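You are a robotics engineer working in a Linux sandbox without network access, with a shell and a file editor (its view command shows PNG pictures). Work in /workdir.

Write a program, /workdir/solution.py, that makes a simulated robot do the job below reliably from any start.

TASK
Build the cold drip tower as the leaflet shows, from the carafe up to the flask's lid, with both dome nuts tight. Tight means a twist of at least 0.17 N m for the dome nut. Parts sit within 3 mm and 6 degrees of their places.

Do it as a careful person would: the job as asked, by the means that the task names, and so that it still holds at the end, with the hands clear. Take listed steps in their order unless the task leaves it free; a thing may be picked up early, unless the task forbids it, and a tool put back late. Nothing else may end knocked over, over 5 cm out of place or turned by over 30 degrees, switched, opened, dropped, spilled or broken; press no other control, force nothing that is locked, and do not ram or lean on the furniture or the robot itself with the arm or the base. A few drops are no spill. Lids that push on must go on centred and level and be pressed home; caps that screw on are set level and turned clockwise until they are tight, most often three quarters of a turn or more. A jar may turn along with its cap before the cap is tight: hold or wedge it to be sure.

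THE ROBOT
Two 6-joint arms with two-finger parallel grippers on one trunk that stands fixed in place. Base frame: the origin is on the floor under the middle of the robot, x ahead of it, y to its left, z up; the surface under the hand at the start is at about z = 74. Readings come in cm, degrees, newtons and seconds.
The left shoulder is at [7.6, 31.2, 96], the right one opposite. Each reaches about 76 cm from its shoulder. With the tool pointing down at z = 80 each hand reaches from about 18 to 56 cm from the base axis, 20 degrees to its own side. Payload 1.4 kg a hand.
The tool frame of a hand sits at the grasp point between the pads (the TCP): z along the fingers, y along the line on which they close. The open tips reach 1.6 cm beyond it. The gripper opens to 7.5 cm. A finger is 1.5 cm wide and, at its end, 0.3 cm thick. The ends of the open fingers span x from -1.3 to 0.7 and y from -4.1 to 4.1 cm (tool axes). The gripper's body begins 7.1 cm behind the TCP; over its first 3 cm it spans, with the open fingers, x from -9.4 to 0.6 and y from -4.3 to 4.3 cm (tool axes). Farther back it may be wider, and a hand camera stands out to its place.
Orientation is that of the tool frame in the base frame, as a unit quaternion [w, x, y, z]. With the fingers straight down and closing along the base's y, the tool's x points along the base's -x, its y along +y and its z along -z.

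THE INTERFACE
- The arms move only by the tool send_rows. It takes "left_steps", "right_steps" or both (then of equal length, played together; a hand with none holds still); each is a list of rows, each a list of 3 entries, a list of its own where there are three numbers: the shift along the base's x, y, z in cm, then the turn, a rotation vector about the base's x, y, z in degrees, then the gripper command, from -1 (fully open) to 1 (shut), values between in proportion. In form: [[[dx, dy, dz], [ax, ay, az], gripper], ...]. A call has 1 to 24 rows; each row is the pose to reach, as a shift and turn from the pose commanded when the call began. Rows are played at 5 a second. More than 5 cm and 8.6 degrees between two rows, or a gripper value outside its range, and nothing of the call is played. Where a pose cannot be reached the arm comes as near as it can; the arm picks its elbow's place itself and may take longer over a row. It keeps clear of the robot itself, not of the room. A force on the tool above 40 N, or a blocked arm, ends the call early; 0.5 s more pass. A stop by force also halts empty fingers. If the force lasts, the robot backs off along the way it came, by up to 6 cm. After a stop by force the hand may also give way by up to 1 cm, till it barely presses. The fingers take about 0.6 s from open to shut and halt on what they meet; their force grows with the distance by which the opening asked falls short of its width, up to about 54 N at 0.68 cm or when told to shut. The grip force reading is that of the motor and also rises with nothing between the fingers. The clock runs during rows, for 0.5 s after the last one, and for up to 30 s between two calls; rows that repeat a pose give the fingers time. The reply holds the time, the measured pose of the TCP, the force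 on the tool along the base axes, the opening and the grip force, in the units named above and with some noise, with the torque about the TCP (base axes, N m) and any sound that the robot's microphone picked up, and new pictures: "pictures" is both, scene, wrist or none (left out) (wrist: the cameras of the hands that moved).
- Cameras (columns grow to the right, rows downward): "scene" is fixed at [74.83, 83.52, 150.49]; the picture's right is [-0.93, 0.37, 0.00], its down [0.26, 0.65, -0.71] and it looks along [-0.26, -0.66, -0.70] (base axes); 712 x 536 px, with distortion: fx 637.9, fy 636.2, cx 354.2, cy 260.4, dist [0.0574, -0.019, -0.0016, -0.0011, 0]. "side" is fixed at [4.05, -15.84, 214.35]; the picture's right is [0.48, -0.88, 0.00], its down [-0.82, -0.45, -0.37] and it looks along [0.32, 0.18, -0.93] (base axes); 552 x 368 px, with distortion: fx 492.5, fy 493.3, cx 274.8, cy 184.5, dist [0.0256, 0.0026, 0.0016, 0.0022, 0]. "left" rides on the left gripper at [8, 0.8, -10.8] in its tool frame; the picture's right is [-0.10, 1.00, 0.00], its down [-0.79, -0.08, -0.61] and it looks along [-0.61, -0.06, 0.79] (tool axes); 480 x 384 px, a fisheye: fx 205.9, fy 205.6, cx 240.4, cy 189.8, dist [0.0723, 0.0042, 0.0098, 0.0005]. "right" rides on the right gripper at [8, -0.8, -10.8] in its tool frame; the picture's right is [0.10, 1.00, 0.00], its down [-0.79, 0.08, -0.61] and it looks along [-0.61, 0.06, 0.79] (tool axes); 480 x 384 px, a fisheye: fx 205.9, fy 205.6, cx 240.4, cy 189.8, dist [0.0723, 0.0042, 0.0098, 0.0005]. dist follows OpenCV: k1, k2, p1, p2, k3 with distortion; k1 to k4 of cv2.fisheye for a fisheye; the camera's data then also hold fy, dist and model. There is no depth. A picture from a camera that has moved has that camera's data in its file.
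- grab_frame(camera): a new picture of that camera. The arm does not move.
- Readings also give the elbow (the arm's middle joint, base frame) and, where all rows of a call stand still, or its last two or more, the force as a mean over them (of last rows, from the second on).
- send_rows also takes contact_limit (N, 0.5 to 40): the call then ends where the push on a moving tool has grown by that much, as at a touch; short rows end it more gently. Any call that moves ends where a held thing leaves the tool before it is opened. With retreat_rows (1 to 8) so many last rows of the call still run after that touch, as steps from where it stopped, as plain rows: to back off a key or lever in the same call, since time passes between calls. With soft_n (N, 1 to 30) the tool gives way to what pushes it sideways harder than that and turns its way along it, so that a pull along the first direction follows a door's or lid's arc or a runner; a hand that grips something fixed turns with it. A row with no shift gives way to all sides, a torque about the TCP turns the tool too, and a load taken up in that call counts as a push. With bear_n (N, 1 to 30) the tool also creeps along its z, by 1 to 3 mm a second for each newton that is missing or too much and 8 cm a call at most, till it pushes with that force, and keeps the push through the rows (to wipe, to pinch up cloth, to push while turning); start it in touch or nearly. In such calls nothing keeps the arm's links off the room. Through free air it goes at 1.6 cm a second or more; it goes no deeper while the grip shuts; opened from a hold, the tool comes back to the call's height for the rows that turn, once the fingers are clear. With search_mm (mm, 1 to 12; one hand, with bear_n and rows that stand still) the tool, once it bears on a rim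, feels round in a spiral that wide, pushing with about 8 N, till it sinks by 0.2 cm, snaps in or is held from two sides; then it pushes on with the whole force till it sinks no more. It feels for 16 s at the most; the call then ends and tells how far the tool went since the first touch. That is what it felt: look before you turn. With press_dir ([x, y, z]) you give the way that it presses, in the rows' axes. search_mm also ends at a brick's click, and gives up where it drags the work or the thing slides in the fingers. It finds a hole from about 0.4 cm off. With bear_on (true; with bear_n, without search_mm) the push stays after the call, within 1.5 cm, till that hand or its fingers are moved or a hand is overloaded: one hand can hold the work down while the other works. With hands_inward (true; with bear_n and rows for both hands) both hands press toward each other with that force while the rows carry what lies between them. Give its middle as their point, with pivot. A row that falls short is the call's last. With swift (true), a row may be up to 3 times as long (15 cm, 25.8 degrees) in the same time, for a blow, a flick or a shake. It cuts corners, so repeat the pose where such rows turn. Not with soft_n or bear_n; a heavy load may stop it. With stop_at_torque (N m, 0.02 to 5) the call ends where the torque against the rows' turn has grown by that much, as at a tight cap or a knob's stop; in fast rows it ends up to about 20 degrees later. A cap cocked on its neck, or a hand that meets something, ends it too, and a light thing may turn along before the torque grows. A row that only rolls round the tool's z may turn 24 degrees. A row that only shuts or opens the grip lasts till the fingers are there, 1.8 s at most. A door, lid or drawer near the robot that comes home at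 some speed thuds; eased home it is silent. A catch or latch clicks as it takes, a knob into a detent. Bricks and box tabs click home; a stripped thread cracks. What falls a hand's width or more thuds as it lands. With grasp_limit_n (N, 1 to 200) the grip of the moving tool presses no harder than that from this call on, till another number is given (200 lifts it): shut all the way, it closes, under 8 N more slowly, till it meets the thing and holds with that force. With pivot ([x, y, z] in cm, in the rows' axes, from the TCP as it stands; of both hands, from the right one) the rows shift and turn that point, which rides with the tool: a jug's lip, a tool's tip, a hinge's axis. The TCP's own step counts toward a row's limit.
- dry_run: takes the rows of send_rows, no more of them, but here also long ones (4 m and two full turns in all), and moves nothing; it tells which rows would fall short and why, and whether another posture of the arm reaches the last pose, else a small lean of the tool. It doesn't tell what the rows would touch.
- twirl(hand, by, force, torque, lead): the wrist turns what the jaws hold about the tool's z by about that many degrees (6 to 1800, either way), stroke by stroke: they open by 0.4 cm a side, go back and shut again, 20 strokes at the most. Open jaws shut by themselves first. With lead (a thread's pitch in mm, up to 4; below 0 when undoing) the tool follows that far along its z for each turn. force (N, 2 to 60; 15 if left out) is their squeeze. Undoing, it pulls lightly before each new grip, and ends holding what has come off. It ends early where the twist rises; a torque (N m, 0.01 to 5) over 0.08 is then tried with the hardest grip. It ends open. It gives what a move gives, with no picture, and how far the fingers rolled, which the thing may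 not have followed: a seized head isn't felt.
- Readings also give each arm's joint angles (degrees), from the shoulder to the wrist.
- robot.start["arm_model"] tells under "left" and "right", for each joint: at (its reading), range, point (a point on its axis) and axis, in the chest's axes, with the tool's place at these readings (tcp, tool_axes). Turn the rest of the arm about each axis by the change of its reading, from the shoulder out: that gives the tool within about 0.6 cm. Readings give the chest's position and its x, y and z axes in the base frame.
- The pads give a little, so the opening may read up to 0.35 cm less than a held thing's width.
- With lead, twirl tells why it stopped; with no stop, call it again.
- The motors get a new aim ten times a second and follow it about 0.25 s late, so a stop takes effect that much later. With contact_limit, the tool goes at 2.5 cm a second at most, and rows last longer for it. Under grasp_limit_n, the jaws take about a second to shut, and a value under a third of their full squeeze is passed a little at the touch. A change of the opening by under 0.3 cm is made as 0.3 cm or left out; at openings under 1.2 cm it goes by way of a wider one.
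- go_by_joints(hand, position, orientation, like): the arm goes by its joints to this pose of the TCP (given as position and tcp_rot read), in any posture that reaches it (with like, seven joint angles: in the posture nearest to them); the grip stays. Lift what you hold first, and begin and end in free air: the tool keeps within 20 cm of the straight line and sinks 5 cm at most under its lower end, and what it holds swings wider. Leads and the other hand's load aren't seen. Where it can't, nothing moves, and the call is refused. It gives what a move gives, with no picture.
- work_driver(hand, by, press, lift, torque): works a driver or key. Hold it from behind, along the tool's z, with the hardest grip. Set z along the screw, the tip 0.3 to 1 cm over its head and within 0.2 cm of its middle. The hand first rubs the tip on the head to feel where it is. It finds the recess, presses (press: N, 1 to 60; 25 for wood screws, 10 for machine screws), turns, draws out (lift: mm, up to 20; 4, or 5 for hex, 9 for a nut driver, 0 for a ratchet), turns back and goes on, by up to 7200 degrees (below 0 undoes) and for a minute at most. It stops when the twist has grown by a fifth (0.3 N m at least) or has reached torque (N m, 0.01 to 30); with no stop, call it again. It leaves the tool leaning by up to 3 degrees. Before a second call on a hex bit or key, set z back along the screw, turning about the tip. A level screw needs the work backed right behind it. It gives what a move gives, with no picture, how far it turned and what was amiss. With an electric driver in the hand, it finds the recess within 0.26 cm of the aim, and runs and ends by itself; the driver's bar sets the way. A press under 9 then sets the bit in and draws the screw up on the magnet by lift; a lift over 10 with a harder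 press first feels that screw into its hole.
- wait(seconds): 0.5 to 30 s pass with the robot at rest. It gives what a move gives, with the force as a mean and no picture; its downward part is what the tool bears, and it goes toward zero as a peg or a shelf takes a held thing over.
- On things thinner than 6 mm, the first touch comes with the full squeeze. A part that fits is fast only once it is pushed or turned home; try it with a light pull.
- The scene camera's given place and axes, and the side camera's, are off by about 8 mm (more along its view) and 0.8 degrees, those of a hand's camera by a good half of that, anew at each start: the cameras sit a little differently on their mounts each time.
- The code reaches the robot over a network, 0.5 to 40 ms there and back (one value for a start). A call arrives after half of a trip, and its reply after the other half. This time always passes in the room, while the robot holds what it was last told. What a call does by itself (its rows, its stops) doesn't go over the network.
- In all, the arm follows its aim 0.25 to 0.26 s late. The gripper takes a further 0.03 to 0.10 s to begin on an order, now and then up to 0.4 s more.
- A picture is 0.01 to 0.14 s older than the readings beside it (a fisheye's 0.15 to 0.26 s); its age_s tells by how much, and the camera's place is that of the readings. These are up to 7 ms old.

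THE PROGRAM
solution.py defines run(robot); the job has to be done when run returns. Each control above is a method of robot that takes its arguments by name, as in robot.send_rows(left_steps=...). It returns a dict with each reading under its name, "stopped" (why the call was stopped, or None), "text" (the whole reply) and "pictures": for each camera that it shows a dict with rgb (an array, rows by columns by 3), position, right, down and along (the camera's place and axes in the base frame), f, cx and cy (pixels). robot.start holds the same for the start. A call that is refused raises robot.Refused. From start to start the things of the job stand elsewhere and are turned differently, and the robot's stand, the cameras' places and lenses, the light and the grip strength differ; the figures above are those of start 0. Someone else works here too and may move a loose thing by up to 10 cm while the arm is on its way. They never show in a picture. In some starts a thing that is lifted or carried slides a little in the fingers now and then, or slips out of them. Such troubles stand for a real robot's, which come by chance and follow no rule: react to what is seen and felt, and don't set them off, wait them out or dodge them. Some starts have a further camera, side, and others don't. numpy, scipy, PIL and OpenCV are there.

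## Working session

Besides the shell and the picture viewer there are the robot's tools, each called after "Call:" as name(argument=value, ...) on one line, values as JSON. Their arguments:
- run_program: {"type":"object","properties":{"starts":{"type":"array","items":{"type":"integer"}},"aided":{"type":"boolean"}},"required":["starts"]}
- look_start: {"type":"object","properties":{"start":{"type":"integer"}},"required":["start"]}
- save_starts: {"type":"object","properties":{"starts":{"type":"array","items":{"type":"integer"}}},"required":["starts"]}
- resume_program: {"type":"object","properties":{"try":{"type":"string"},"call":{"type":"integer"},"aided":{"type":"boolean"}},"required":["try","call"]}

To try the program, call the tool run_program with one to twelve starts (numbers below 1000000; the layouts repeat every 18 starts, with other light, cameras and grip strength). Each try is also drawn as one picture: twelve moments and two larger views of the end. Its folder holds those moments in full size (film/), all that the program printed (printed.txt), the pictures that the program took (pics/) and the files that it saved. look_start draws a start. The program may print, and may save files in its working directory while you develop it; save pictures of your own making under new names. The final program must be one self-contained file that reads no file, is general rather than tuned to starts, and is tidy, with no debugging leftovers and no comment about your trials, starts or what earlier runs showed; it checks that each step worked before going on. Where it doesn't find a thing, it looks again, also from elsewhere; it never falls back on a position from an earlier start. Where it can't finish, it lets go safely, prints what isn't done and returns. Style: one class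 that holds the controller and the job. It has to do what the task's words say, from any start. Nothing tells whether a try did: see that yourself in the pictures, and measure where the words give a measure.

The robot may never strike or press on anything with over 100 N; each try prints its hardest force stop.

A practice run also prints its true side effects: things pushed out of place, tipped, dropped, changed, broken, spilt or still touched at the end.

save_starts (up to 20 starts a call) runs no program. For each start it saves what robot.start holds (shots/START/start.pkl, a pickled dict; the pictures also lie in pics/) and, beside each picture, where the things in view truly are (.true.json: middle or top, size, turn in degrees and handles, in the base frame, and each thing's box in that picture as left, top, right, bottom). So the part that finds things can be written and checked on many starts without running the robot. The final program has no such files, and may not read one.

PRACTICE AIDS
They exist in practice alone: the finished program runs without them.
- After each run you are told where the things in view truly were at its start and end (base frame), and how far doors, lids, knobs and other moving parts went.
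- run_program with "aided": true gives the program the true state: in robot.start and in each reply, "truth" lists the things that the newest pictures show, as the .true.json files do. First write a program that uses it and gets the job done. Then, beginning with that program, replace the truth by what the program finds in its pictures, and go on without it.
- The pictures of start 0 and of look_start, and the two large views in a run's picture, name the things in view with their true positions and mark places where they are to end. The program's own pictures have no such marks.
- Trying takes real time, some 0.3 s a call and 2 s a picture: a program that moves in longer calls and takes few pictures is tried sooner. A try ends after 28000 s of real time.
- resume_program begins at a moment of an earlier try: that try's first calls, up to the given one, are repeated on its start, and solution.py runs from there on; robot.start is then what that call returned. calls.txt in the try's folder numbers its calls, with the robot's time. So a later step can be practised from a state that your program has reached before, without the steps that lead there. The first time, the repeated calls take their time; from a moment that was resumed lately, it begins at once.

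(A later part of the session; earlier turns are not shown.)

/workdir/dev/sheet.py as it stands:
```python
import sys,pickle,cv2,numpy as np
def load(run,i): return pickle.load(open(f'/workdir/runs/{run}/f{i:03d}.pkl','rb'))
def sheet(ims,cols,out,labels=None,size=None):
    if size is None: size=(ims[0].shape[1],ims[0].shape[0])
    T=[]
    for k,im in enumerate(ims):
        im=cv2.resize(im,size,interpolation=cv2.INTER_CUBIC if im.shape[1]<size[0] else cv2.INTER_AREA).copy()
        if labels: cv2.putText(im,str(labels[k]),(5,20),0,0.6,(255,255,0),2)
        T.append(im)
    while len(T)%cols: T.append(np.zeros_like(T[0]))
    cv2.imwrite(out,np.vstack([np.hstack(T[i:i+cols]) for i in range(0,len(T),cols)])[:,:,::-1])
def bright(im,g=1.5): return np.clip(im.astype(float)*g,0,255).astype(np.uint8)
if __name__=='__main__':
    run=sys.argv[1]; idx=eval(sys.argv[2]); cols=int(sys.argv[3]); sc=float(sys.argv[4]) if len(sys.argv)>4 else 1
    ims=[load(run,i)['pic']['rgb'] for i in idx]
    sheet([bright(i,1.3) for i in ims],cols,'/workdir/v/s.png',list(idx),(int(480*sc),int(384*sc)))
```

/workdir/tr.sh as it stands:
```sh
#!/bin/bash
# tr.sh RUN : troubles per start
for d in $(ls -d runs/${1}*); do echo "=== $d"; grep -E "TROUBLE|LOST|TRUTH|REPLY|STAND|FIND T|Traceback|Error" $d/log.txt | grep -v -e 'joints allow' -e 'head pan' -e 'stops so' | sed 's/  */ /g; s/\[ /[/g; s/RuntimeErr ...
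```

```bash
cd /workdir; cat dev/vision.py; cat dev/debug.py
```

```text
from geo import *
from shapes import *

# ---------------------------------------------------------------- pictures

EDGE_NOISE, EDGE_BIAS, EDGES_THAT_COUNT = 0.7, 0.2, 50


def camera_pose(picture):
    u, _, vt = np.linalg.svd(np.array([picture['right'], picture['down'], picture['along']], float).T)
    return pose(u @ vt, picture['position'])


def make_view(picture, eye, cast):
    """A hand camera's picture with its log brightness and chroma; eye is the camera's pose."""
    rgb = picture['rgb'].astype(np.float32)
    log = np.log(cv2.GaussianBlur(rgb, (0, 0), 0.7) + 6)
    tone = np.dstack([np.log(rgb.mean(2) + 12), log[..., 0] - log[..., 1] - cast[0], log[..., 2] - log[..., 1] - cast[1]])
    return Record(rgb=rgb, tone=tone.astype(np.float32), eye=eye, f=np.array([picture['f'], picture['fy']]),
                  c=np.array([picture['cx'], picture['cy']]), k=np.asarray(picture['dist'], float))


def pixels(view, points):
    q = (points - view.eye[:3, 3]) @ view.eye[:3, :3]
    r = np.hypot(q[..., 0], q[..., 1]) + 1e-9
    t = np.arctan2(r, q[..., 2])
    bent = t * np.polyval(np.r_[view.k[::-1], 1.0], t * t)
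    return q[..., :2] * (bent / r)[..., None] * view.f + view.c


def sample(image, uv):
    uv = np.asarray(uv, np.float32)
    return cv2.remap(image, uv[..., 0], uv[..., 1], cv2.INTER_LINEAR, borderMode=cv2.BORDER_REPLICATE)


def in_picture(view, uv, border=3):
    u, v = uv[..., 0], uv[..., 1]
    height, width = view.rgb.shape[:2]
    inside = (u > border) & (u < width - 1 - border) & (v > border) & (v < height - 1 - border)
    return inside & (np.hypot(u - view.c[0], v - view.c[1]) < 1.12 * view.f[0])


def table_chroma(view):
    """The chroma of the bare table, which is the brighter part of the area ahead."""
    uv = pixels(view, np.array(list(itertools.product(range(32, 72, 2), range(-16, 36, 2), [TABLE]))))
    tone = sample(view.tone, uv[in_picture(view, uv)][None])[0]
    return np.median(tone[tone[:, 0] > np.median(tone[:, 0]), 1:], 0)


def crosses(solid, eye, ends):
    """Which of the segments from the eye to the ends pass through a solid."""
    ray = ends - eye
    if solid.kind == 'hull':
        rate, depth = ray @ solid.planes[:, :3].T, solid.planes[:, :3] @ eye + solid.planes[:, 3]
        t = -depth / np.where(np.abs(rate) < 1e-9, 1e-9, rate)
        entering = rate < -1e-9
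        return np.maximum(np.where(entering, t, 0).max(1), 0) < np.minimum(np.where(entering, 1, t).min(1), 1)
    dz = np.where(np.abs(ray[:, 2]) < 1e-9, 1e-9, ray[:, 2])
    ta, tb = (solid.z0 - eye[2]) / dz, (solid.z1 - eye[2]) / dz
    lo, hi = np.maximum(np.minimum(ta, tb), 0), np.minimum(np.maximum(ta, tb), 1)
    slope = (solid.r1 - solid.r0) / (solid.z1 - solid.z0)
    r, dr, e = solid.r0 + slope * (eye[2] - solid.z0), slope * dz, eye[:2] - solid.at
    a, b, c = (ray[:, :2] ** 2).sum(1) - dr * dr, ray[:, :2] @ e - r * dr, e @ e - r * r
    a = np.where(np.abs(a) < 1e-9, 1e-9, a)
    if solid.kind == 'band':
        root = np.sqrt(np.maximum(b * b - a * c, 0))
        t = np.stack([-b - root, -b + root]) / a
        return (root > 0) & ((t > lo) & (t < hi)).any(0)
    t = np.stack([lo, hi, np.clip(-b / a, lo, np.maximum(lo, hi))])
    return (lo < hi) & ((a * t * t + 2 * b * t + c).min(0) < 0)


def hidden(eye, points, things, glass=False):
    """Which of the points the things hide from the eye, or else which of them lie behind their glass."""
    rays = unit(points - eye)
    ends, blocked = points - 0.12 * rays, np.zeros(len(points), bool)
    for thing in things:
        offset = middle_of(thing) - eye
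        along = np.clip(rays @ offset, 0, np.linalg.norm(points - eye, axis=1))
        if not (np.linalg.norm(offset - along[:, None] * rays, axis=1) < thing.shape.size).any():
            continue
        back = inverse(thing.T)
        local_eye, local_ends = apply(back, eye), apply(back, ends)
        for solid in thing.shape.solids:
            if solid.colour == 'glass' if glass else solid.opaque:
                blocked |= crosses(solid, local_eye, local_ends)
    return blocked


def solid_edges(solid, eye, step):
    """Candidate edges of a solid in its own frame: points, tangents, points within the material, and which are creases."""
    out = []

    def ring(r, z, within, crease):
        count = int(np.clip(2 * np.pi * r / step, 12, 72))
        a = (np.arange(count) + 0.5) * 2 * np.pi / count + np.arctan2(*(eye[:2] - solid.at)[::-1])
        radial, centre = np.stack([np.cos(a), np.sin(a), 0 * a], 1), np.append(solid.at, 0)
        tangents = radial[:, [1, 0, 2]] * [-1, 1, 0]
        out.append((centre + z * UP + r * radial, tangents, centre + within[1] * UP + within[0] * radial, crease))

    def line(a, b, within, crease=False):
        count = int(np.clip(round(norm(b - a) / step), 1, 40))
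        points = a + np.outer((np.arange(count) + 0.5) / count, b - a)
        out.append((points, np.tile(unit(b - a), (count, 1)), np.tile(within, (count, 1)), crease))

    if solid.kind == 'hull':
        for a, b, upper in solid.lines:
            line(a, b, np.append(solid.middle[:2], a[2] - 0.01) if upper else solid.middle, upper and eye[2] > a[2] + 2)
    elif solid.kind == 'bore':
        ring(solid.r0, solid.z0, (solid.r0 + 0.2, solid.z0), True)
    else:
        e = eye[:2] - solid.at
        steepness = (eye[2] - solid.z1) / (norm(e) + 1e-9) if solid.flat else 0
        if solid.kind == 'band':
            for z in (solid.z0, solid.z1):
                ring(solid.r0, z, (solid.r0, solid.middle[2]), True)
        else:
            ring(solid.r1, solid.z1, (0, solid.z1 if steepness > 0.35 else solid.middle[2]), steepness > 0.35)
            if steepness < 0.9:
                ring(solid.r0, solid.z0, (0, solid.middle[2]), False)
        cosine = (solid.r0 + (solid.r1 - solid.r0) * (eye[2] - solid.z0) / (solid.z1 - solid.z0)) / (norm(e) + 1e-9)
        if abs(cosine) < 0.95 and steepness < 0.9:
            for sign in (-1, 1):
                radial = toward(heading(e) + sign * np.degrees(np.arccos(cosine)))
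                line(np.append(solid.at, solid.z0) + solid.r0 * radial, np.append(solid.at, solid.z1) + solid.r1 * radial, solid.middle)
    points, tangents, within = (np.vstack([o[i] for o in out]) for i in range(3))
    return points, tangents, within, np.concatenate([np.full(len(o[0]), o[3]) for o in out])


def outline_of(view, thing, spacing=3.0):
    """A thing's contours and creases in its own frame, with tangents, outward directions, colours and weights."""
    eye = apply(inverse(thing.T), view.eye[:3, 3])
    found = []
    for solid in thing.shape.solids:
        step = spacing * solid.spacing * max(norm(solid.middle - eye), 8.0) / view.f[0]
        points, tangents, within, crease = solid_edges(solid, eye, step)
        outward = unit(np.cross(points - eye, tangents))
        outward *= np.where(((within - points) * outward).sum(1) > 0, -1, 1)[:, None]
        beside = eye + 3 * (points - eye + outward * np.linalg.norm(points - eye, axis=1)[:, None] * 0.5 / view.f[0])
        keep = np.ones(len(points), bool)
        for other in thing.shape.solids:
            if other.kind in ('cone', 'hull') and other.colour == solid.colour:
                keep &= ~crosses(other, eye, beside)
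        keep |= crease
        found.append((points[keep], tangents[keep], outward[keep], np.tile(COLOURS[solid.colour], (keep.sum(), 1)),
                      np.full(keep.sum(), 0.2 if solid.colour == 'glass' else 1.0)))
    return [np.concatenate(column) for column in zip(*found)]


def project(view, T, outline):
    """An outline at pose T as edges in the picture, with their normals and their motion per cm."""
    points, tangents, outward = apply(T, outline[0]), outline[1] @ T[:3, :3].T, outline[2] @ T[:3, :3].T
    uv = pixels(view, points)
    rate = (pixels(view, points[:, None] + 0.01 * np.eye(3)) - uv[:, None]).transpose(0, 2, 1) * 100
    normal = unit(np.einsum('nij,nj->ni', rate, tangents)[:, ::-1] * [1, -1])
    normal *= np.sign(np.einsum('ni,nij,nj->n', normal, rate, outward))[:, None]
    return Record(points=points, uv=uv, normal=normal, rate=rate, colours=outline[3], weights=outline[4])


def seen_outline(view, thing, others, spacing=3.0):
    outline = outline_of(view, thing, spacing)
    points = apply(thing.T, outline[0])
    keep = in_picture(view, pixels(view, points))
    keep[keep] = ~hidden(view.eye[:3, 3], points[keep], [thing, *others])
    outline[4][hidden(view.eye[:3, 3], points, others, glass=True)] *= 0.2
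    return [column[keep] for column in outline]


def twist_rate(edges, origin):
    """How the edges move in the picture per unit of twist about the origin."""
    return np.concatenate([edges.rate, np.radians(np.cross((edges.points - origin)[:, None, :], edges.rate))], -1)


def likeness(tone, colours):
    """How well tones fit materials."""
    miss = ((tone[..., 1:] - colours[..., :2]) / colours[..., 2:4]) ** 2
    light = np.maximum(np.maximum(colours[..., 4] - tone[..., 0], tone[..., 0] - colours[..., 5]), 0) / 0.3
    return 1 / (1 + (0.25 * (miss[..., 0] + miss[..., 1]) + light * light) ** 2)


def edge_score(view, inside, outside, colours):
    inner, outer = sample(view.tone, inside), sample(view.tone, outside)
    step = (inner - outer) ** 2
    contrast = step[..., 0] + 5 * (step[..., 1] + step[..., 2])
    return contrast / (contrast + 0.04) * (0.15 + 0.85 * likeness(inner, colours)) * (1 - 0.4 * likeness(outer, colours))


def search(view, edges, rate, count=1500):
    """The mix of the rate's columns, each about one at the most, that lays the edges best on the picture."""
    pick = np.linspace(0, len(edges.uv) - 1, min(len(edges.uv), 140)).astype(int)
    uv, normal, colours, weights, rate = (a[pick].astype(np.float32) for a in (edges.uv, edges.normal, edges.colours, edges.weights, rate))
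    width = float(np.sqrt((rate ** 2).sum((1, 2)).mean()))
    random = np.random.default_rng(0)
    best = np.zeros((1, 6), np.float32)
    for scale, keep in ((1.15, 30), (0.4, 12), (0.16, 5), (0.06, 1)):
        trials = np.repeat(best, count // len(best), 0)
        trials = np.vstack([best, trials + scale * random.standard_normal(trials.shape)]).astype(np.float32)
        moved = uv + (trials @ rate.reshape(-1, 6).T).reshape(len(trials), -1, 2)
        reach = normal * float(np.clip(0.25 * width * scale, 1.3, 3.5))
        score = edge_score(view, moved - reach, moved + reach, colours)
        score = (score * in_picture(view, moved)) @ weights / weights.sum() - 0.003 * (trials ** 2).sum(1)
        best = trials[np.argsort(-score)[:keep]]
        count = max(count // 2, 200)
        if width * scale < 1.5:
            break
    return best[0]


def find_edges(view, edges, reach):
    """How far along its normal the picture shows each edge, and how clearly."""
    steps = np.arange(-reach - 1, reach + 1.01, 0.5)
    line = edges.uv[:, None] + steps[:, None] * edges.normal[:, None]
    side = edges.normal[:, None, ::-1] * [0.8, -0.8]
    profile = (sample(view.rgb, line - side) + sample(view.rgb, line) + sample(view.rgb, line + side)) / 3
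    slope = profile[:, 2:] - profile[:, :-2]
    grey = slope.mean(2, keepdims=True)
    slope = np.sqrt(grey[..., 0] ** 2 + 4 * ((slope - grey) ** 2).mean(2))
    strength = slope / (0.5 * profile[:, 1:-1].mean(2) + 25)
    middle = steps[2:-2]
    peak = (slope[:, 1:-1] >= slope[:, :-2]) & (slope[:, 1:-1] > slope[:, 2:])
    fits = 0.3 + 0.7 * likeness(sample(view.tone, line[:, 2:-2] - 1.5 * edges.normal[:, None]), edges.colours[:, None])
    clear = strength[:, 1:-1] ** 2 / (strength[:, 1:-1] ** 2 + 0.01) * fits * peak
    index = np.argmax(clear * np.exp(-0.5 * (middle / (0.8 * reach)) ** 2), 1)
    rows = np.arange(len(index))
    a, b, c = (slope[rows, index + i] for i in range(3))
    return middle[index] + 0.25 * np.clip((a - c) / np.minimum(a - 2 * b + c, -1e-6), -1, 1), clear[rows, index]


def fit(view, start, covariance, outline_at):
    """Lays an outline on the picture, beginning at a pose whose twist has this covariance.

    Gives the pose, the share of the edges that were found, and the picture's evidence on the twist in information form;
    None where too little of the outline is in view."""
    outline = outline_at(start)
    if outline[4].sum() < 10:
        return None
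    covariance = covariance + 1e-8 * np.eye(6)
    root = np.linalg.cholesky(covariance)
    edges = project(view, start, outline)
    twist = root @ search(view, edges, twist_rate(edges, start[:3, 3]) @ root)
    prior = np.zeros((7, 7))
    prior[:6, :6], prior[6, 6] = np.linalg.inv(covariance), EDGE_BIAS ** -2
    estimate = np.append(twist, 0.0)
    for reach, renew in ((3, True), (2.5, False), (2, True), (1.5, False)):
        T = twisted(start, estimate[:6])
        outline = outline_at(T) if renew else outline
        if outline[4].sum() < 10:
            return None
        edges = project(view, T, outline)
        offset, clear = find_edges(view, edges, reach)
        rows = np.c_[np.einsum('ni,nij->nj', edges.normal, twist_rate(edges, T[:3, 3])), np.ones(len(offset))]
        offset = offset + rows[:, :6] @ estimate[:6]
        for width in (reach, reach / 2, max(reach / 3, 0.7)):
            weight = clear * np.sqrt(edges.weights) / (1 + ((offset - rows @ estimate) / width) ** 2) ** 2
            weight *= min(1.0, EDGES_THAT_COUNT / (weight.sum() + 1e-9)) / EDGE_NOISE ** 2
            information, evidence = (rows.T * weight) @ rows, (rows.T * weight) @ offset
            estimate = np.linalg.solve(information + prior, evidence)
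    found = (np.abs(offset - rows @ estimate) < 0.8) * np.minimum(clear / 0.4, 1)
    link = information[:6, 6] / (information[6, 6] + prior[6, 6])
    tint = likeness(sample(view.tone, (edges.uv - 1.5 * edges.normal)[None])[0], edges.colours)
    return Record(T=twisted(start, estimate[:6]), count=edges.weights.sum(), share=np.average(found, weights=edges.weights),
                  tint=np.average(tint, weights=edges.weights),
                  information=information[:6, :6] - np.outer(link, information[6, :6]), evidence=evidence[:6] - link * evidence[6])


def fit_thing(view, thing, covariance, others, squash=np.eye(4)):
    def outline_at(T):
        points, *rest = seen_outline(view, Record(T=T @ squash, shape=thing.shape), others)
        return [apply(squash, points), *rest]

    return fit(view, thing.T, covariance, outline_at)


def fit_mount(view, mount, gap):
    """Where the camera truly sits on the hand, from the outline of the fingers."""
    spread = lever(-mount[:3, 3]) @ np.diag([0.4, 0.4, 0.45, 0.3, 0.3, 0.3])
    result = fit(Record(**{**vars(view), 'eye': mount}), np.eye(4), spread @ spread.T, lambda T: finger_outline(gap))
    return inverse(result.T) @ mount


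def covered(view, things):
    """A mask of the picture's border and of what these things fill in it."""
    grid = np.dstack(np.meshgrid(np.arange(view.rgb.shape[1]), np.arange(view.rgb.shape[0])))
    mask = (~in_picture(view, grid)).astype(np.uint8)
    for thing in things:
        for solid in thing.shape.solids:
            points = apply(thing.T, solid.skin)
            points = points[unit(points - view.eye[:3, 3]) @ view.eye[:3, 2] > 0.2]
            if solid.opaque and solid.kind != 'band' and len(points) > 3:
                cv2.fillConvexPoly(mask, cv2.convexHull(pixels(view, points).round().astype(np.int32)), 1)
    return mask


def scan(view, name, rests, cells, step, mask):
    """Tries a shape in each of these resting poses at each cell of the table. Gives the best distinct poses with their scores."""
    shape, foot, scored = SHAPES[name], view.eye[:3, 3] * [1, 1, 0], []
    cells = cells[sample(mask, pixels(view, cells + UP)[None])[0] == 0] if shape.size < 8 else cells
    cells = cells[(unit(cells - view.eye[:3, 3]) @ view.eye[:3, 2] > 0.4) & (np.linalg.norm(cells - view.eye[:3, 3], axis=1) < 75)]
    if not len(cells):
        return []
    radial = unit((cells - foot) * [1, 1, 0])
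    frames = np.stack([radial, np.cross(UP, radial), 0 * radial + UP], 1).astype(np.float32)
    distance = np.linalg.norm((cells - foot)[:, :2], axis=1)
    rings = (np.arctan2(distance, view.eye[2, 3] - TABLE) / 0.2).astype(int)
    for ring, rest in itertools.product(np.unique(rings), rests):
        chosen = np.flatnonzero(rings == ring)
        model = Record(T=shifted(rest, foot + [distance[chosen].mean(), 0, TABLE]), shape=shape)
        outline = outline_of(view, model)
        index = np.flatnonzero(~hidden(view.eye[:3, 3], apply(model.T, outline[0]), [model]) & (outline[4] > 0.5))
        points, _, outward, colours, _ = (column[index[np.linspace(0, len(index) - 1, 40).astype(int)]] for column in outline)
        inside, outside = (pixels(view, apply(rest, points + sign * 0.55 * step * outward) @ frames[chosen] + cells[chosen, None])
                           for sign in (-1, 1))
        open_ = (sample(mask, inside) | sample(mask, outside)) == 0
        score = (edge_score(view, inside, outside, colours) * open_).sum(1) / (0.7 * open_.sum(1) + 12)
        scored += [(score[k], pose(frames[chosen[k]].T, cells[chosen[k]]) @ rest, rest) for k in np.argsort(-score)[:40]]
    best = []
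    for score, T, rest in sorted(scored, key=lambda pair: -pair[0]):
        if all(norm(apply(T, shape.middle) - apply(other, shape.middle)) > 2.5 * step for _, other, _ in best):
            best.append((score, T, rest))
            if len(best) == 5:
                break
    return best
# dev wrapper: logs, saves frames and states; uses truth where a detector is missing
import sys,os,pickle,time,traceback,json
sys.path.insert(0,'/workdir/dev')
from job import *
import dv,world
np.set_printoptions(precision=2,suppress=True,linewidth=200)
class Counting:
    def __init__(s,robot,n=0): s.r=robot; s.n=n; s.start=robot.start; s.Refused=robot.Refused; s.last=None
    def __getattr__(s,k):
        def f(**kw):
            s.n+=1; s.last=getattr(s.r,k)(**kw); return s.last
        return f
KNOWN={'time','stopped','text','pictures','truth','chest position','chest axes'}
class Dev(TowerBuilder):
    nframe=0; truth=None
    def say(s,*a): print(f'[{s.robot.n} {s.reply["time"]:.0f}s]',*a,file=open('log.txt','a'))
    def view(s,side):
        v=super().view(side); r=s.robot.last; s.truth=r.get('truth'); s.lastpic=r['pictures'][side]; s.lastview=v; return v
    def dump(s,tag):
        v=s.lastview; pic=dict(s.lastpic)
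        rec=dict(cam=v.side,tag=tag,pic=pic,truth=s.truth,read={k:x for k,x in s.reply.items() if k not in('pictures','text','truth')},eye=s.tool(v.side)@s.mount[v.side],mount=s.mount[v.side],cast=s.cast[v.side],
                 things=[(t.name,t.T.copy(),t.holder) for t in s.things+s.trays],tools={h:s.tool(h) for h in SIDES},call=s.robot.n)
        pickle.dump(rec,open(f'f{s.nframe:03d}.pkl','wb')); s.nframe+=1
    def true_of(s,t):
        c=[x for x in s.truth or [] if dv.NAMES.get(x['name'])==t.name]
        m=apply(t.T,[0,0,t.shape.height/2])
        return min(c,key=lambda x:norm(m-x['centre'])) if c else None
    def off(s,t):
        x=s.true_of(t)
        if x is None: return ''
        return f'err{apply(t.T,[0,0,t.shape.height/2])-x["centre"]} lean {lean_of(t.T):.1f}/{x["tilt"]}'
    def sight(s,view,thing,window=None,**k):
        import job
        keep=job.fit_thing; out=[]
        job.fit_thing=lambda *a:(out.append(keep(*a)),out[-1])[1]
        try: r=super().sight(view,thing,window,**k)
        finally: job.fit_thing=keep
        s.shares.append(f'{thing.name[:4]}{"*"*bool(thing.holder)}:'+('-' if not out or out[0] is None else f'{out[0].share:.2f}/{out[0].tint:.1f}/{out[0].count:.0f}')+{True:'',False:'!',None:'?'}[r])
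        return r
    shares=[]
    def look(s,side,*things,**k):
        s.shares=[]; r=super().look(side,*things,**k)
        s.say(f'  f{s.nframe} look',side[0],' '.join(s.shares),s.off(things[-1]) if things else ''); s.dump('look'); r.dumped=1; s.moved(); return r
    def moved(s):
        known=vars(s).setdefault('seen_at',[])
        for x in s.truth or []:
            n=dv.NAMES.get(x['name']); c=[t for t in s.things if t.name==n]
            if c and not any(t.holder for t in c) and min(norm(apply(t.T,[0,0,t.shape.height/2])-x['centre']) for t in c)>2 and (n,x['centre']) not in known:
                known.append((n,x['centre'])); s.say('TRUTH elsewhere',n,x['centre'],'tilt',x['tilt'],'yaw',x['yaw'])
    def check_seat(s,side,thing,step):
        s.step=step
        try: return super().check_seat(side,thing,step)
        finally: s.say('  check',s.shares[-1],s.off(thing)); s.dump('check'); s.report(side,thing,step.support)
    def inspect(s,side,thing,support):
        try: super().inspect(side,thing,support)
        finally: s.report(side,thing,support)
    def report(s,side,thing,support):
        a,b=s.true_of(thing),s.true_of(support)
        s.say('   miss',s.misfit(thing,place_of(s.step)),'true',None if not(a and b) else (np.array(a['centre'])-[0,0,a['size'][2]/2]-np.array(b['centre'])+[0,0,b['size'][2]/2]-s.step.support.T[:3,:3]@s.step.offset),a and a['tilt'],'F',s.reply[side+'_contact_force'],'lag',twist_between(s.reading(side),s.command[side])[:3],'gap',s.gap(side))
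    def seat(s,side,thing,step): s.say('seat',thing.name); return super().seat(side,thing,step)
    def stand(s,thing,step): s.say('STAND',thing.name,step.support.T[:3,3]); return super().stand(thing,step)
    def pick(s,plan):
        thing=plan.thing; T=thing.T@plan.grasp; s.say('pick',thing.name,plan.side,'az %.0f tilt %.0f worst %.1f'%(azimuth_of(T),180-lean_of(T),plan.worst),thing.T[:3,3]); super().pick(plan)
        s.say(' gap',s.gap(plan.side),'grip moved',twist_between(inverse(plan.grasp),thing.grip))
    def note_stroke(s,side,nut,step,cut):
        r=s.reply; x=s.true_of(nut)
        s.say('     stroke az %.0f'%azimuth_of(s.tool(side)),'tq',r[side+'_torque'],'F',r[side+'_contact_force'],'gap',s.gap(side),'grip',r[side+'_gripper_force'],'h %.2f'%s.height(nut,step),x and (x['centre'][2],x['yaw']))
    def note_carry(s,holds):
        if s.aided: s.truth=s.robot.grab_frame(camera='scene').get('truth')
        x=s.true_of(s.tower[0]); s.say(' carry',s.tower[0].T[:3,3],'%.0f'%heading(s.tower[0].T[:3,0]),x and (x['centre'],x['yaw'],x['tilt'],x['foot_top_z'][0]),*[(twist_between(s.tool(h),rod_pose(h,s.tower[0].T,holds[h])),s.reply[h+'_contact_force']) for h in SIDES])
    def note(s,trouble):
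        s.say('TROUBLE',repr(trouble),' < '.join(f'{f.name}:{f.lineno}' for f in traceback.extract_tb(trouble.__traceback__)[::-1] if 'debug' not in f.filename))
        s.ntrouble=getattr(s,'ntrouble',0)+1; s.save(f't{s.ntrouble}')
    def press(s,side,T,force,lead): s.say('  press',force,'tilt %.0f'%(180-lean_of(T)),s.gap(side)); super().press(side,T,force,lead)
    def screw(s,*a):
        if s.skip_nuts: s.say('screw skipped'); a[2].offset[2]+=.65; return
        super().screw(*a); s.say('tight')
    skip_nuts=False
    def wiggle(s,*a): s.say('   wiggle',a[-2:]); super().wiggle(*a)
    def let_go(s,side,thing): s.say('let go'); super().let_go(side,thing)
    def find_again(s,thing): s.say('FIND AGAIN',thing.name,thing.T[:3,3]); super().find_again(thing)
    def lose(s,side,thing): s.say('LOST',thing.name,thing.T[:3,3],'gap',s.gap(side)); super().lose(side,thing)
    def find_tower(s): s.say('FIND TOWER'); super().find_tower(); s.say(s.off(s.tower[0]))
    def take(s,reply):
        super().take(reply)
        for k,v in reply.items():
            if k not in KNOWN and not k.startswith(('left_','right_','stops so','stopped in','head pan')) and 'joints allow' not in k: s.say('REPLY',k,v)
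    def play(s,paths,**o):
        c=super().play(paths,**o)
        if c: s.say('CUT',c)
        return c
    def save(s,tag=None):
        st={k:v for k,v in vars(s).items() if k not in('robot','reply','lastview','lastpic')}; st['old_reply']={k:x for k,x in s.reply.items() if k not in('pictures','truth')}
        pickle.dump((s.robot.n,st),open(f'state_{tag or len(s.tower)-1}.pkl','wb')); s.say('== saved',tag or len(s.tower)-1)
    def add_part(s,step): s.step=step; super().add_part(step); s.save()
    def move_base(s): super().move_base(); s.save()
    def survey(s):
        if not s.tower: super().survey(); s.save('survey')
    def find(s,view,names,*a):
        n=len(s.P); s.shares=[]; super().find(view,names,*a)
        s.say(f'  f{s.nframe} find',view.side[0],names,' '.join(s.shares),' | '.join(f'{t.name} '+(s.off(t) if t.name!='tray' else f'{t.T[:2,3]} {heading(t.T[:3,0]):.0f}') for t in s.things+s.trays if t.slot.start>=n))
        if getattr(view,'dumped',0)==0: s.dump('find'); view.dumped=1
def run(robot,resume=None,action=None):
    R=Counting(robot); b=Dev(R)
    if resume:
        R.n,st=pickle.load(open(resume,'rb')); vars(b).update(st)
        for t in b.things+b.trays:
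            t.shape=SHAPES[t.name]; t.doubted=getattr(t,'doubted',False)
            if hasattr(t,'how') and t.how.tilts==HANDLING[t.name].tilts: t.how=HANDLING[t.name]
    t=time.time(); b.aided='truth' in robot.start
    try: (action or Dev.build)(b)
    except Exception as e: traceback.print_exc(file=open('log.txt','a')); print(repr(e),'at part',len(b.tower)); b.save('end')
    if b.aided:
        T=robot.grab_frame(camera='scene').get('truth'); json.dump(T,open('final.json','w'))
    print('parts',len(b.tower)-1,'wall',round(time.time()-t),'cpu',round(time.process_time()))
def offline(path):
    n,st=pickle.load(open(path,'rb')); b=Dev.__new__(Dev); vars(b).update(st); b.reply=st.get('old_reply'); b.robot=Record(n=n)
    for t in b.things+b.trays: t.shape=SHAPES[t.name]
    return b
```

```bash
cd /workdir; N=8 W=150 ./tr.sh 043; nproc; free -g | head -2
```

```text
=== runs/043_start1
[106 131s] TROUBLE ('the shelf cannot be brought to its place') seat:562
[106 131s] STAND shelf [57.06 -20.77 75.54]
[127 158s] TROUBLE ('the shelf cannot be brought to its place') seat:562
[127 158s] STAND shelf [57.27 -20.57 75.48]
[147 183s] TROUBLE ('the shelf cannot be brought to its place') seat:562
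[147 183s] STAND shelf [57.58 -20.5 75.43]
[381 436s] TRUTH elsewhere valve [37.3, -21.6, 76.4] tilt 0 yaw -91.0
[381 436s] TRUTH elsewhere nut [33.2, -14.0, 75.6] tilt 0 yaw 89.0
=== runs/043_start10
[140 144s] TROUBLE ('the shelf cannot be brought to its place') seat:562
[140 144s] STAND shelf [51.53 -23.78 75.54]
[153 159s] TROUBLE ('the shelf is not where it was') pick:461 < fetch:511
[165 182s] STAND shelf [51.53 -23.78 75.54]
[187 210s] TROUBLE ('the fingers missed the shelf') pick:472 < fetch:511
[190 214s] TRUTH elsewhere shelf [54.0, -24.7, 76.2] tilt 0 yaw -88.0
[198 230s] TROUBLE ('the fingers missed the shelf') pick:472 < fetch:511
[225 280s] STAND shelf [51.53 -23.78 75.54]
=== runs/043_start11
[31 50s] FIND TOWER
[78 116s] TROUBLE ('the collar is not to be seen where it should be') inspect:557 < seat:567
[85 122s] TROUBLE ('the collar is not to be seen where it should be') inspect:557 < line_up:582 < seat:569
[105 143s] TROUBLE ('the collar is not to be seen where it should be') inspect:557 < seat:567
[106 143s] TROUBLE ('no hand can take the collar to its place') fetch:515
[106 143s] STAND collar [48.26 40.87 74.43]
=== runs/043_start12
[19 31s] TROUBLE ('stopped in row 6 (left hand): the held thing left the tool') drive:311 < glide:316 < pick:475 < fetch:511
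[19 31s] LOST carafe [49.05 44.37 78.63] gap 4.08
[99 133s] TROUBLE ('the shelf is not in the hand as it should be') pick:479 < fetch:511
[102 136s] TRUTH elsewhere shelf [52.8, -27.7, 76.1] tilt 3 yaw -79.0
=== runs/043_start14
[19 33s] TROUBLE ('the left hand finds no free way') travel:362 < seat:565
[19 33s] STAND carafe [44. 24. 74.]
=== runs/043_start15
[130 150s] TROUBLE ('the shelf cannot be brought to its place') seat:562
[130 150s] STAND shelf [47.21 -23. 75.23]
[428 457s] TROUBLE ('the shelf is not down in its place') add_part:714
=== runs/043_start3
[30 48s] FIND TOWER
[358 419s] TRUTH elsewhere shelf [39.0, 1.2, 102.3] tilt 1 yaw 88.0
[359 419s] TROUBLE ('the shelf does not sit in its place') check_seat:685
[362 425s] TRUTH elsewhere shelf [31.6, -28.0, 102.7] tilt 16 yaw 73.0
[366 432s] TRUTH elsewhere shelf [44.1, -28.6, 95.7] tilt 21 yaw 85.0
[368 436s] TRUTH elsewhere shelf [70.4, -9.8, 78.1] tilt 13 yaw 121.0
[368 436s] TROUBLE ('the shelf is not where it was') pick:461 < fetch:511
[371 441s] TRUTH elsewhere shelf [55.2, -13.9, 100.1] tilt 14 yaw 101.0
=== runs/043_start5
[13 23s] TRUTH elsewhere carafe [40.3, 51.0, 78.7] tilt 0 yaw -95.0
[13 23s] TROUBLE ('the carafe is not where it was') pick:461 < fetch:511
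[101 138s] TROUBLE ('the left hand finds no free way') travel:362 < seat:565
=== runs/043_start6
[29 48s] FIND TOWER
[110 148s] TROUBLE ('the shelf cannot be brought to its place') seat:562
[110 148s] STAND shelf [64.37 -20.83 75.4 ]
[131 175s] TROUBLE ('the shelf cannot be brought to its place') seat:562
[131 175s] TROUBLE ('no hand can take the shelf to its place') fetch:515
[132 179s] STAND shelf [52.53 -18.85 75.52]
=== runs/043_start7
[30 46s] FIND TOWER
[145 172s] TROUBLE ('the shelf is not in the hand as it should be') pick:479 < fetch:511
[173 216s] TROUBLE ('the shelf cannot be brought to its place') seat:562
[173 216s] TROUBLE ('no hand can take the shelf to its place') fetch:515
[174 220s] STAND shelf [59. 3. 74.]
=== runs/043_start8
[90 106s] TROUBLE ('the shelf is not in the hand as it should be') pick:479 < fetch:511
[103 126s] TROUBLE ('the shelf cannot be brought to its place') seat:562
[103 126s] TROUBLE ('no hand can take the shelf to its place') fetch:515
[104 130s] STAND shelf [59. -12. 74.]
=== runs/043_start9
[29 44s] FIND TOWER
[117 151s] TROUBLE ('the left hand finds no free way') travel:362 < seat:565
[117 151s] STAND shelf [40.69 -20. 75.57]
2
               total        used        free      shared  buff/cache   available
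Mem:               3           0           2           0           1           3
```

View /workdir/start0/pics/000_scene.png

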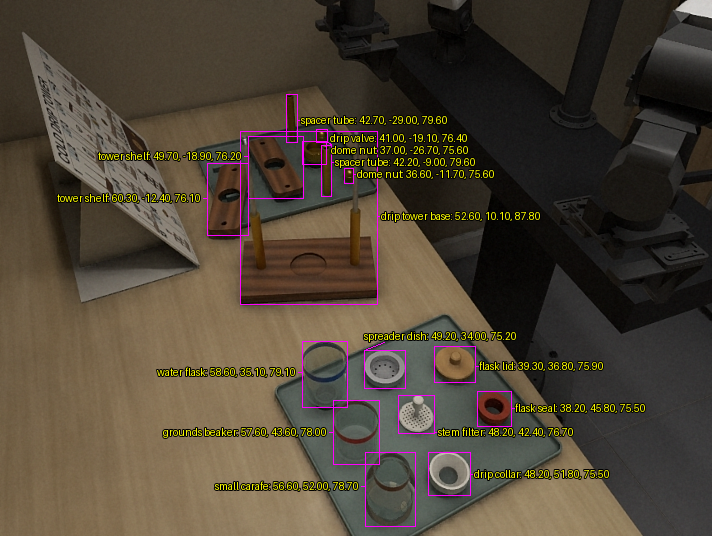

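```bash
cd /workdir; for s in 1 3 5 6 7 8 9 10 12 15; do echo "== $s"; grep -A8 "pick shelf" runs/043_start$s/log.txt | grep -E "pick shelf|gap .* grip moved|TROUBLE" | sed 's/  */ /g; s/\[ /[/g' | cut -c1-130 | head -8; done
```

```text
== 1
[97 115s] pick shelf right az 10 tilt 35 worst 1.9 [57.1 -20.8 75.54]
[106 131s] gap 2.52 grip moved [0.04 0.08 -0.05 -0.26 -4.41 0.34]
[106 131s] TROUBLE RuntimeError('the shelf cannot be brought to its place') seat:562 < add_part:701 < persist:788
[116 141s] pick shelf right az 10 tilt 34 worst 1.9 [57.2 -20.54 75.47]
[127 158s] gap 2.52 grip moved [0.05 0.06 -0.07 -0.16 -3.73 0.18]
[127 158s] TROUBLE RuntimeError('the shelf cannot be brought to its place') seat:562 < add_part:701 < persist:788
[137 168s] pick shelf right az 11 tilt 34 worst 1.9 [57.52 -20.41 75.42]
[147 183s] gap 2.5 grip moved [0.03 0.07 -0.07 0.09 -4.68 -0.04]
== 3
[94 126s] pick shelf right az 15 tilt 34 worst 1.9 [55.61 -28.91 75.5 ]
[105 146s] gap 2.45 grip moved [0.02 0.01 -0.01 -0.06 0.39 0.12]
[325 376s] pick shelf right az 11 tilt 36 worst 2.0 [68.1 -36.24 75.31]
[337 396s] gap 3.1 grip moved [0.38 0.02 0.58 0.22 -5.26 0.24]
[366 432s] pick shelf right az 38 tilt 48 worst 1.7 [71.36 -8.97 75.83]
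[368 436s] TROUBLE RuntimeError('the shelf is not where it was') pick:461 < fetch:511 < add_part:699 < persist:788
[385 467s] pick shelf right az 94 tilt 37 worst 1.0 [57.75 -2.41 75.54]
[387 474s] TROUBLE RuntimeError('the shelf is not where it was') pick:461 < fetch:511 < add_part:699 < persist:788
== 5
[84 100s] pick shelf left az -12 tilt 27 worst 2.0 [37.01 -18.6 75.45]
[100 133s] gap 2.6 grip moved [0.12 0.03 -0.09 0.08 -0.16 0.17]
[101 138s] TROUBLE RuntimeError('the left hand finds no free way') travel:362 < seat:565 < add_part:701 < persist:788
[350 402s] pick shelf right az -34 tilt 34 worst 2.0 [48.07 -14.59 75.37]
[360 421s] gap 2.38 grip moved [0.06 -0.04 -0.04 -0.65 -0.65 -1.74]
== 6
[97 127s] pick shelf right az 23 tilt 37 worst 1.0 [64.47 -20.8 75.39]
[110 148s] gap 2.63 grip moved [0.07 -0.2 0.13 4.19 -7.7 -2.36]
[110 148s] TROUBLE RuntimeError('the shelf cannot be brought to its place') seat:562 < add_part:701 < persist:788
[120 157s] pick shelf right az 30 tilt 39 worst 0.8 [52.59 -18.84 75.51]
[131 175s] gap 2.46 grip moved [0.11 -0.03 -0.02 -0.17 0.35 0.18]
[131 175s] TROUBLE RuntimeError('the shelf cannot be brought to its place') seat:562 < add_part:701 < persist:788
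[131 175s] TROUBLE RuntimeError('no hand can take the shelf to its place') fetch:515 < add_part:699 < persist:788
== 7
[131 148s] pick shelf right az 20 tilt 39 worst 1.3 [56.48 -23.34 75.54]
[145 172s] TROUBLE RuntimeError('the shelf is not in the hand as it should be') pick:479 < fetch:511 < add_part:699 < persist:788
[148 176s] pick shelf right az 22 tilt 39 worst 1.9 [58.13 -23.85 75.56]
[162 199s] TROUBLE RuntimeError('the shelf is not in the hand as it should be') pick:479 < fetch:511 < add_part:699 < persist:788
[165 202s] pick shelf right az 5 tilt 25 worst 1.9 [59.52 -23.94 75.33]
[173 216s] gap 2.66 grip moved [0.06 -0.03 0.09 0.6 -8.56 -1.14]
[173 216s] TROUBLE RuntimeError('the shelf cannot be brought to its place') seat:562 < add_part:701 < persist:788
[173 216s] TROUBLE RuntimeError('no hand can take the shelf to its place') fetch:515 < add_part:699 < persist:788
== 8
[77 84s] pick shelf right az 6 tilt 29 worst 2.0 [53.95 -28.36 75.06]
[90 106s] TROUBLE RuntimeError('the shelf is not in the hand as it should be') pick:479 < fetch:511 < add_part:699 < persist:788
[93 110s] pick shelf right az 6 tilt 32 worst 1.8 [54.76 -28.68 75. ]
[103 126s] gap 2.98 grip moved [0.03 -0.07 0.42 0.85 -4.01 -0.85]
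[103 126s] TROUBLE RuntimeError('the shelf cannot be brought to its place') seat:562 < add_part:701 < persist:788
[103 126s] TROUBLE RuntimeError('no hand can take the shelf to its place') fetch:515 < add_part:699 < persist:788
== 9
[102 121s] pick shelf left az -28 tilt 33 worst 2.2 [40.73 -20.16 75.52]
[116 148s] gap 2.49 grip moved [0.1 0.02 -0.19 -0.06 0.14 0.25]
[117 151s] TROUBLE RuntimeError('the left hand finds no free way') travel:362 < seat:565 < add_part:701 < persist:788
== 10
[129 125s] pick shelf right az -22 tilt 45 worst 0.8 [51.55 -23.81 75.39]
[140 144s] gap 2.95 grip moved [0.26 0.1 0.46 -3.02 -5.79 -0.5 ]
[140 144s] TROUBLE RuntimeError('the shelf cannot be brought to its place') seat:562 < add_part:701 < persist:788
[150 155s] pick shelf right az -23 tilt 45 worst 1.0 [51.55 -23.85 75.58]
[153 159s] TROUBLE RuntimeError('the shelf is not where it was') pick:461 < fetch:511 < add_part:699 < persist:788
[156 163s] pick shelf right az 22 tilt 27 worst 1.0 [51.75 -24.32 75.49]
[165 182s] gap 2.56 grip moved [0.08 -0.04 -0.08 0.36 0.1 0.12]
[175 195s] pick shelf right az -22 tilt 45 worst 1.0 [51.62 -23.77 75.6 ]
== 12
[84 104s] pick shelf right az 43 tilt 36 worst 1.5 [53.05 -29.42 75.28]
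[99 133s] TROUBLE RuntimeError('the shelf is not in the hand as it should be') pick:479 < fetch:511 < add_part:699 < persist:788
[102 136s] pick shelf right az 41 tilt 36 worst 1.5 [52.8 -27.96 75.27]
[112 153s] gap 2.65 grip moved [0.13 -0.04 0.16 -0.05 -2.4 -1.26]
[365 393s] pick shelf right az 83 tilt 33 worst 2.2 [41.78 -24.06 75.51]
[377 411s] gap 2.52 grip moved [0.1 0.02 0.01 -0.26 -0.26 -0.38]
== 15
[119 130s] pick shelf right az -26 tilt 33 worst 1.4 [47.37 -23.14 75.19]
[130 150s] gap 2.58 grip moved [0.06 0.03 -0.06 0.61 -4.67 2.41]
[130 150s] TROUBLE RuntimeError('the shelf cannot be brought to its place') seat:562 < add_part:701 < persist:788
[140 160s] pick shelf right az -32 tilt 33 worst 1.9 [36.27 -19.3 75.39]
[152 179s] gap 2.52 grip moved [0.08 0.02 -0.05 -0.32 -0.1 0.33]
[395 417s] pick shelf right az -50 tilt 34 worst 2.1 [47.82 -23.15 75.42]
[406 436s] gap 2.85 grip moved [0.18 0.15 0.27 -1.7 -4.09 4.38]
```

```bash
cd /workdir; cat dev/show.py dev/depth.py dev/dv.py | cut -c1-200; python3 - <<'E'
import json
T=json.load(open('/workdir/runs/043_start5/final.json'))
for x in T[:4]: print(x)
E
```

```text
# show.py run name half frames...   : patches round a thing with the estimated outlines (top row: bare)
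from dv import *
import glob
def frame(run,i):
    d=sorted(glob.glob(f'/workdir/runs/{run}*'))[0]; f=pickle.load(open(f'{d}/f{i:03d}.pkl','rb'))
    v=make_view(f['pic'],f['eye'],f['cast']); v.side=f['cam']; v.f_=f
    v.B=[body(n,T) for n,T,h in f['things'] if n!='tray']
    for b,(n,T,h) in zip(v.B,[t for t in f['things'] if t[0]!='tray']): b.holder=h
    v.H=[Record(T=T,shape=hand_shape(h,round(float(np.clip(f['read'][h+'_finger_gap'],0,7.5)),1))) for h,T in f['tools'].items()]
    return v
if __name__=='__main__':
    run,name,half=sys.argv[1],sys.argv[2],float(sys.argv[3]); cols=[]
    ids=list(map(int,sys.argv[4:])); n=min(440,1760//len(ids))
    for i in ids:
        v=frame(run,i)
        if name=='all':
            cols.append(overlay(v,v.B,2 if len(ids)<3 else 1,others=v.B+v.H,flip=True)); continue
        b=max([b for b in v.B if b.name==name.rstrip('-')],key=lambda b:b.T[2,3]*(-1 if name[-1]=='-' else 1))
        a=patch(v,b,half,b.shape.height/2,n,dots=False); c=patch(v,b,half,b.shape.height/2,n,others=v.B+v.H)
        cv2.putText(a,f'f{i} {v.side}',(3,14),0,.5,(255,255,0)); cols.append(np.vstack([a,c]))
    if name=='all' and len(cols)>3:
        cols+=[cols[0]*0]*(-len(cols)%3); cols=[np.vstack([np.hstack(cols[k:k+3]) for k in range(0,len(cols),3)])]
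    cv2.imwrite('/workdir/v/s.png',np.hstack(cols)[...,::-1])
from show import *
from plan import FINGERTIP
import os
for run in sys.argv[1:]:
  for d in sorted(glob.glob(f'/workdir/runs/{run}*')):
    last=None
    for p in sorted(glob.glob(d+'/f???.pkl')):
        f=pickle.load(open(p,'rb'))
        for n,T,h in f['things']:
            if n=='shelf' and h:
                G=inverse(T)@f['tools'][h]; tips=apply(G,[[.65,0,1.62],[-.4,0,1.62]]); gap=f['read'][h+'_finger_gap']
                key=(h,round(gap,1))
                if key!=last: print(os.path.basename(d),p[-8:-4],h,'gap',gap,'F',f['read'][h+'_gripper_force'],'tips z',tips[:,2].round(2),'r',np.hypot(*tips[0,:2]).round(2),'rel tilt %.0f'%(180-lean_
                last=key
# dev helpers for vision
import sys,pickle,json,time,glob
sys.path.insert(0,'/workdir/dev')
from vision import *
from sheet import load,sheet,bright
np.set_printoptions(precision=2,suppress=True,linewidth=180)
NAMES={'drip tower base':'base','small carafe':'carafe','drip collar':'collar','tower shelf':'shelf','spacer tube':'spacer','grounds beaker':'beaker','stem filter':'filter','spreader dish':'dish','dri
def read_pose(r,h):
    q=r[h+'_tcp_rot']; return pose(Rotation.from_quat([q[1],q[2],q[3],q[0]]).as_matrix(),r[h+'_position'])
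def nominal_mount(h):
    s=1 if h=='left' else -1
    R=np.array([[-0.0995*s,0.995,0],[-0.7882,-0.0788*s,-0.6103],[-0.6073,-0.0607*s,0.7922]]).T
    u,_,vt=np.linalg.svd(R); return pose(u@vt,[8,0.8*s,-10.8])
def truth_bodies(truth):
    B=[]
    for t in [t for t in truth if t['name'] in NAMES]:
        b=body(NAMES[t['name']],pose(yaw(t['yaw']),np.array(t['centre'])-[0,0,t['size'][2]/2])); b.tilt=t['tilt']
        if t['tilt']==0: b.T[2,3]=t['foot_top_z'][0]
        B.append(b)
    return B
def frame_view(f,mount=None,cast=(0,0)):
    h=f['cam']; T=read_pose(f['read'],h); M=inverse(T)@camera_pose(f['pic'])
    v=make_view(f['pic'],T@(M if mount is None else mount),cast); v.read=T; v.hand=h; v.given=M; v.gap=f['read'][h+'_finger_gap']
    v.mount=M if mount is None else mount
    return v
def hand_body(v): return Record(name='hand',T=v.eye@inverse(v.mount),shape=hand_shape(v.hand,round(v.gap,1)))
def start_frames(s):
    d=pickle.load(open(f'/workdir/shots/{s}/start.pkl','rb'))
    tr={}
    for c in ('scene','side','left','right'):
        try:
            for t in json.load(open(f'/workdir/shots/{s}/pics/000_{c}.true.json'))['things']: tr[(t['name'],tuple(t['centre']))]=t
        except FileNotFoundError: pass
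    return [dict(cam=h,pic=d['pictures'][h],read=d,truth=list(tr.values())) for h in ('left','right')]
def overlay(v,bodies,sc=2,gain=None,others=None,crop=None,flip=False):
    g=gain or 150/np.percentile(v.rgb,80)
    im=cv2.resize(np.clip(v.rgb*g,0,255).astype(np.uint8),None,fx=sc,fy=sc,interpolation=cv2.INTER_CUBIC)
    for b in bodies:
        ol=seen_outline(v,b,[o for o in (bodies if others is None else others) if o is not b])
        if not len(ol[0]): continue
        e=project(v,b.T,ol)
        o,c=find_edges(v,e,2)
        for uv,oo,cc in zip(e.uv,o,c):
            p=np.round(((uv+.5)*sc-.5)*16).astype(int)
            cv2.circle(im,tuple(int(x) for x in p),int(8+2*sc),(0,255,0) if abs(oo)<1 and cc>.25 else (255,0,255),-1,cv2.LINE_AA,4)
    if crop is not None:
        (x,y),r=crop; im=cv2.getRectSubPix(im,(int(2*r*sc),int(2*r*sc)),(float((x+.5)*sc-.5),float((y+.5)*sc-.5)))
    return im[::-1,::-1].copy() if flip else im
def locate_cam(v,B,sp=np.array([.35,.35,.35,3,3,3])):
    """camera pose from true bodies: fits the whole scene as one outline in the tool's frame"""
    tool=v.eye@inverse(v.mount); hb=hand_body(v); eye0=v.eye.copy()
    O=pose(None,tool[:3,3])
    def ol(T):
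        M=T@inverse(O); cols=[]
        Bs=[Record(name=b.name,T=M@b.T,shape=b.shape) for b in B]
        for b,b0 in zip(Bs,B):
            o=seen_outline(v,b,[x for x in Bs if x is not b]+[hb]); L=inverse(O)@b0.T
            cols.append([apply(L,o[0]),o[1]@L[:3,:3].T,o[2]@L[:3,:3].T,o[3],o[4]])
        return [np.concatenate(c) for c in zip(*cols)]
    r=fit(v,O,np.diag(sp**2),ol)
    if r is None: return None
    v.eye=O@inverse(r.T)@eye0
    return r
def upright(v,T,half,zc,n=440,gamma=.7):
    """pinhole patch of a body, its axis upright; returns image and projector"""
    c=apply(T,[0,0,zc]); eye=v.eye[:3,3]; D=norm(c-eye); d=(c-eye)/D
    r=unit(np.cross(d,T[:3,2])); dn=np.cross(d,r); g=(np.arange(n)-(n-1)/2)*2*half/n
    uv=pixels(v,c+g[None,:,None]*r+g[:,None,None]*dn).astype(np.float32)
    im=cv2.remap(v.rgb,uv[...,0],uv[...,1],cv2.INTER_CUBIC); im=np.clip(im/np.percentile(im,99),0,1)**gamma*255
    def to(W):
        Q=np.asarray(W,float)-eye
        return np.stack([Q@r,Q@dn],-1)/(Q@d)[...,None]*D*n/(2*half)+(n-1)/2
    return im.astype(np.uint8),to
def patch(v,b,half,zc,n=440,others=(),dots=True):
    im,to=upright(v,b.T,half,zc,n)
    if dots:
        ol=seen_outline(v,b,[o for o in others if o is not b])
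        if len(ol[0]):
            e=project(v,b.T,ol)
            o,c=find_edges(v,e,2)
            for p,oo,cc in zip(to(e.points),o,c): cv2.circle(im,tuple(int(a) for a in np.round(p*16)),22,(0,255,0) if abs(oo)<.6 and cc>.25 else (255,0,255),-1,cv2.LINE_AA,4)
    return im
def find_mount(f):
    v=frame_view(f); return fit_mount(v,nominal_mount(f['cam']),v.gap),1
def mounts(s): return {f['cam']:find_mount(f)[0] for f in start_frames(s)}
def located(sel=lambda run,i,s:True,cast=None):
    for run,i,s,eye,M in pickle.load(open('/workdir/dev/frames.pkl','rb')):
        if not sel(run,i,s): continue
        f=load(run,i); v=frame_view(f,M,cast_of(run,s,f['cam'])); v.eye=eye; v.B=truth_bodies(f['truth']); v.key=(run,i); v.start=s; v.frame=f
        yield v
@lru_cache(None)
def cast_of(run,s,h):
    f=start_frames(s)[h=='right'] if s<18 else load(run,int(h=='right'))
    return tuple(table_chroma(frame_view(f)))
{'name': 'drip tower base', 'centre': [38.7, 12.9, 87.8], 'size': [22.0, 13.0, 27.6], 'yaw': -148.0, 'tilt': 0, 'foot_top_z': [74.0, 101.6]}
{'name': 'small carafe', 'centre': [38.8, 12.9, 79.9], 'size': [5.8, 5.8, 8.6], 'yaw': -145.0, 'tilt': 0, 'foot_top_z': [75.6, 84.2]}
{'name': 'drip collar', 'centre': [38.9, 12.8, 84.4], 'size': [5.0, 5.0, 2.2], 'yaw': -142.0, 'tilt': 0, 'foot_top_z': [83.3, 85.5]}
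{'name': 'tower shelf', 'centre': [38.7, 12.9, 99.8], 'size': [19.0, 5.8, 1.2], 'yaw': 32.0, 'tilt': 0, 'foot_top_z': [99.2, 100.4]}
```

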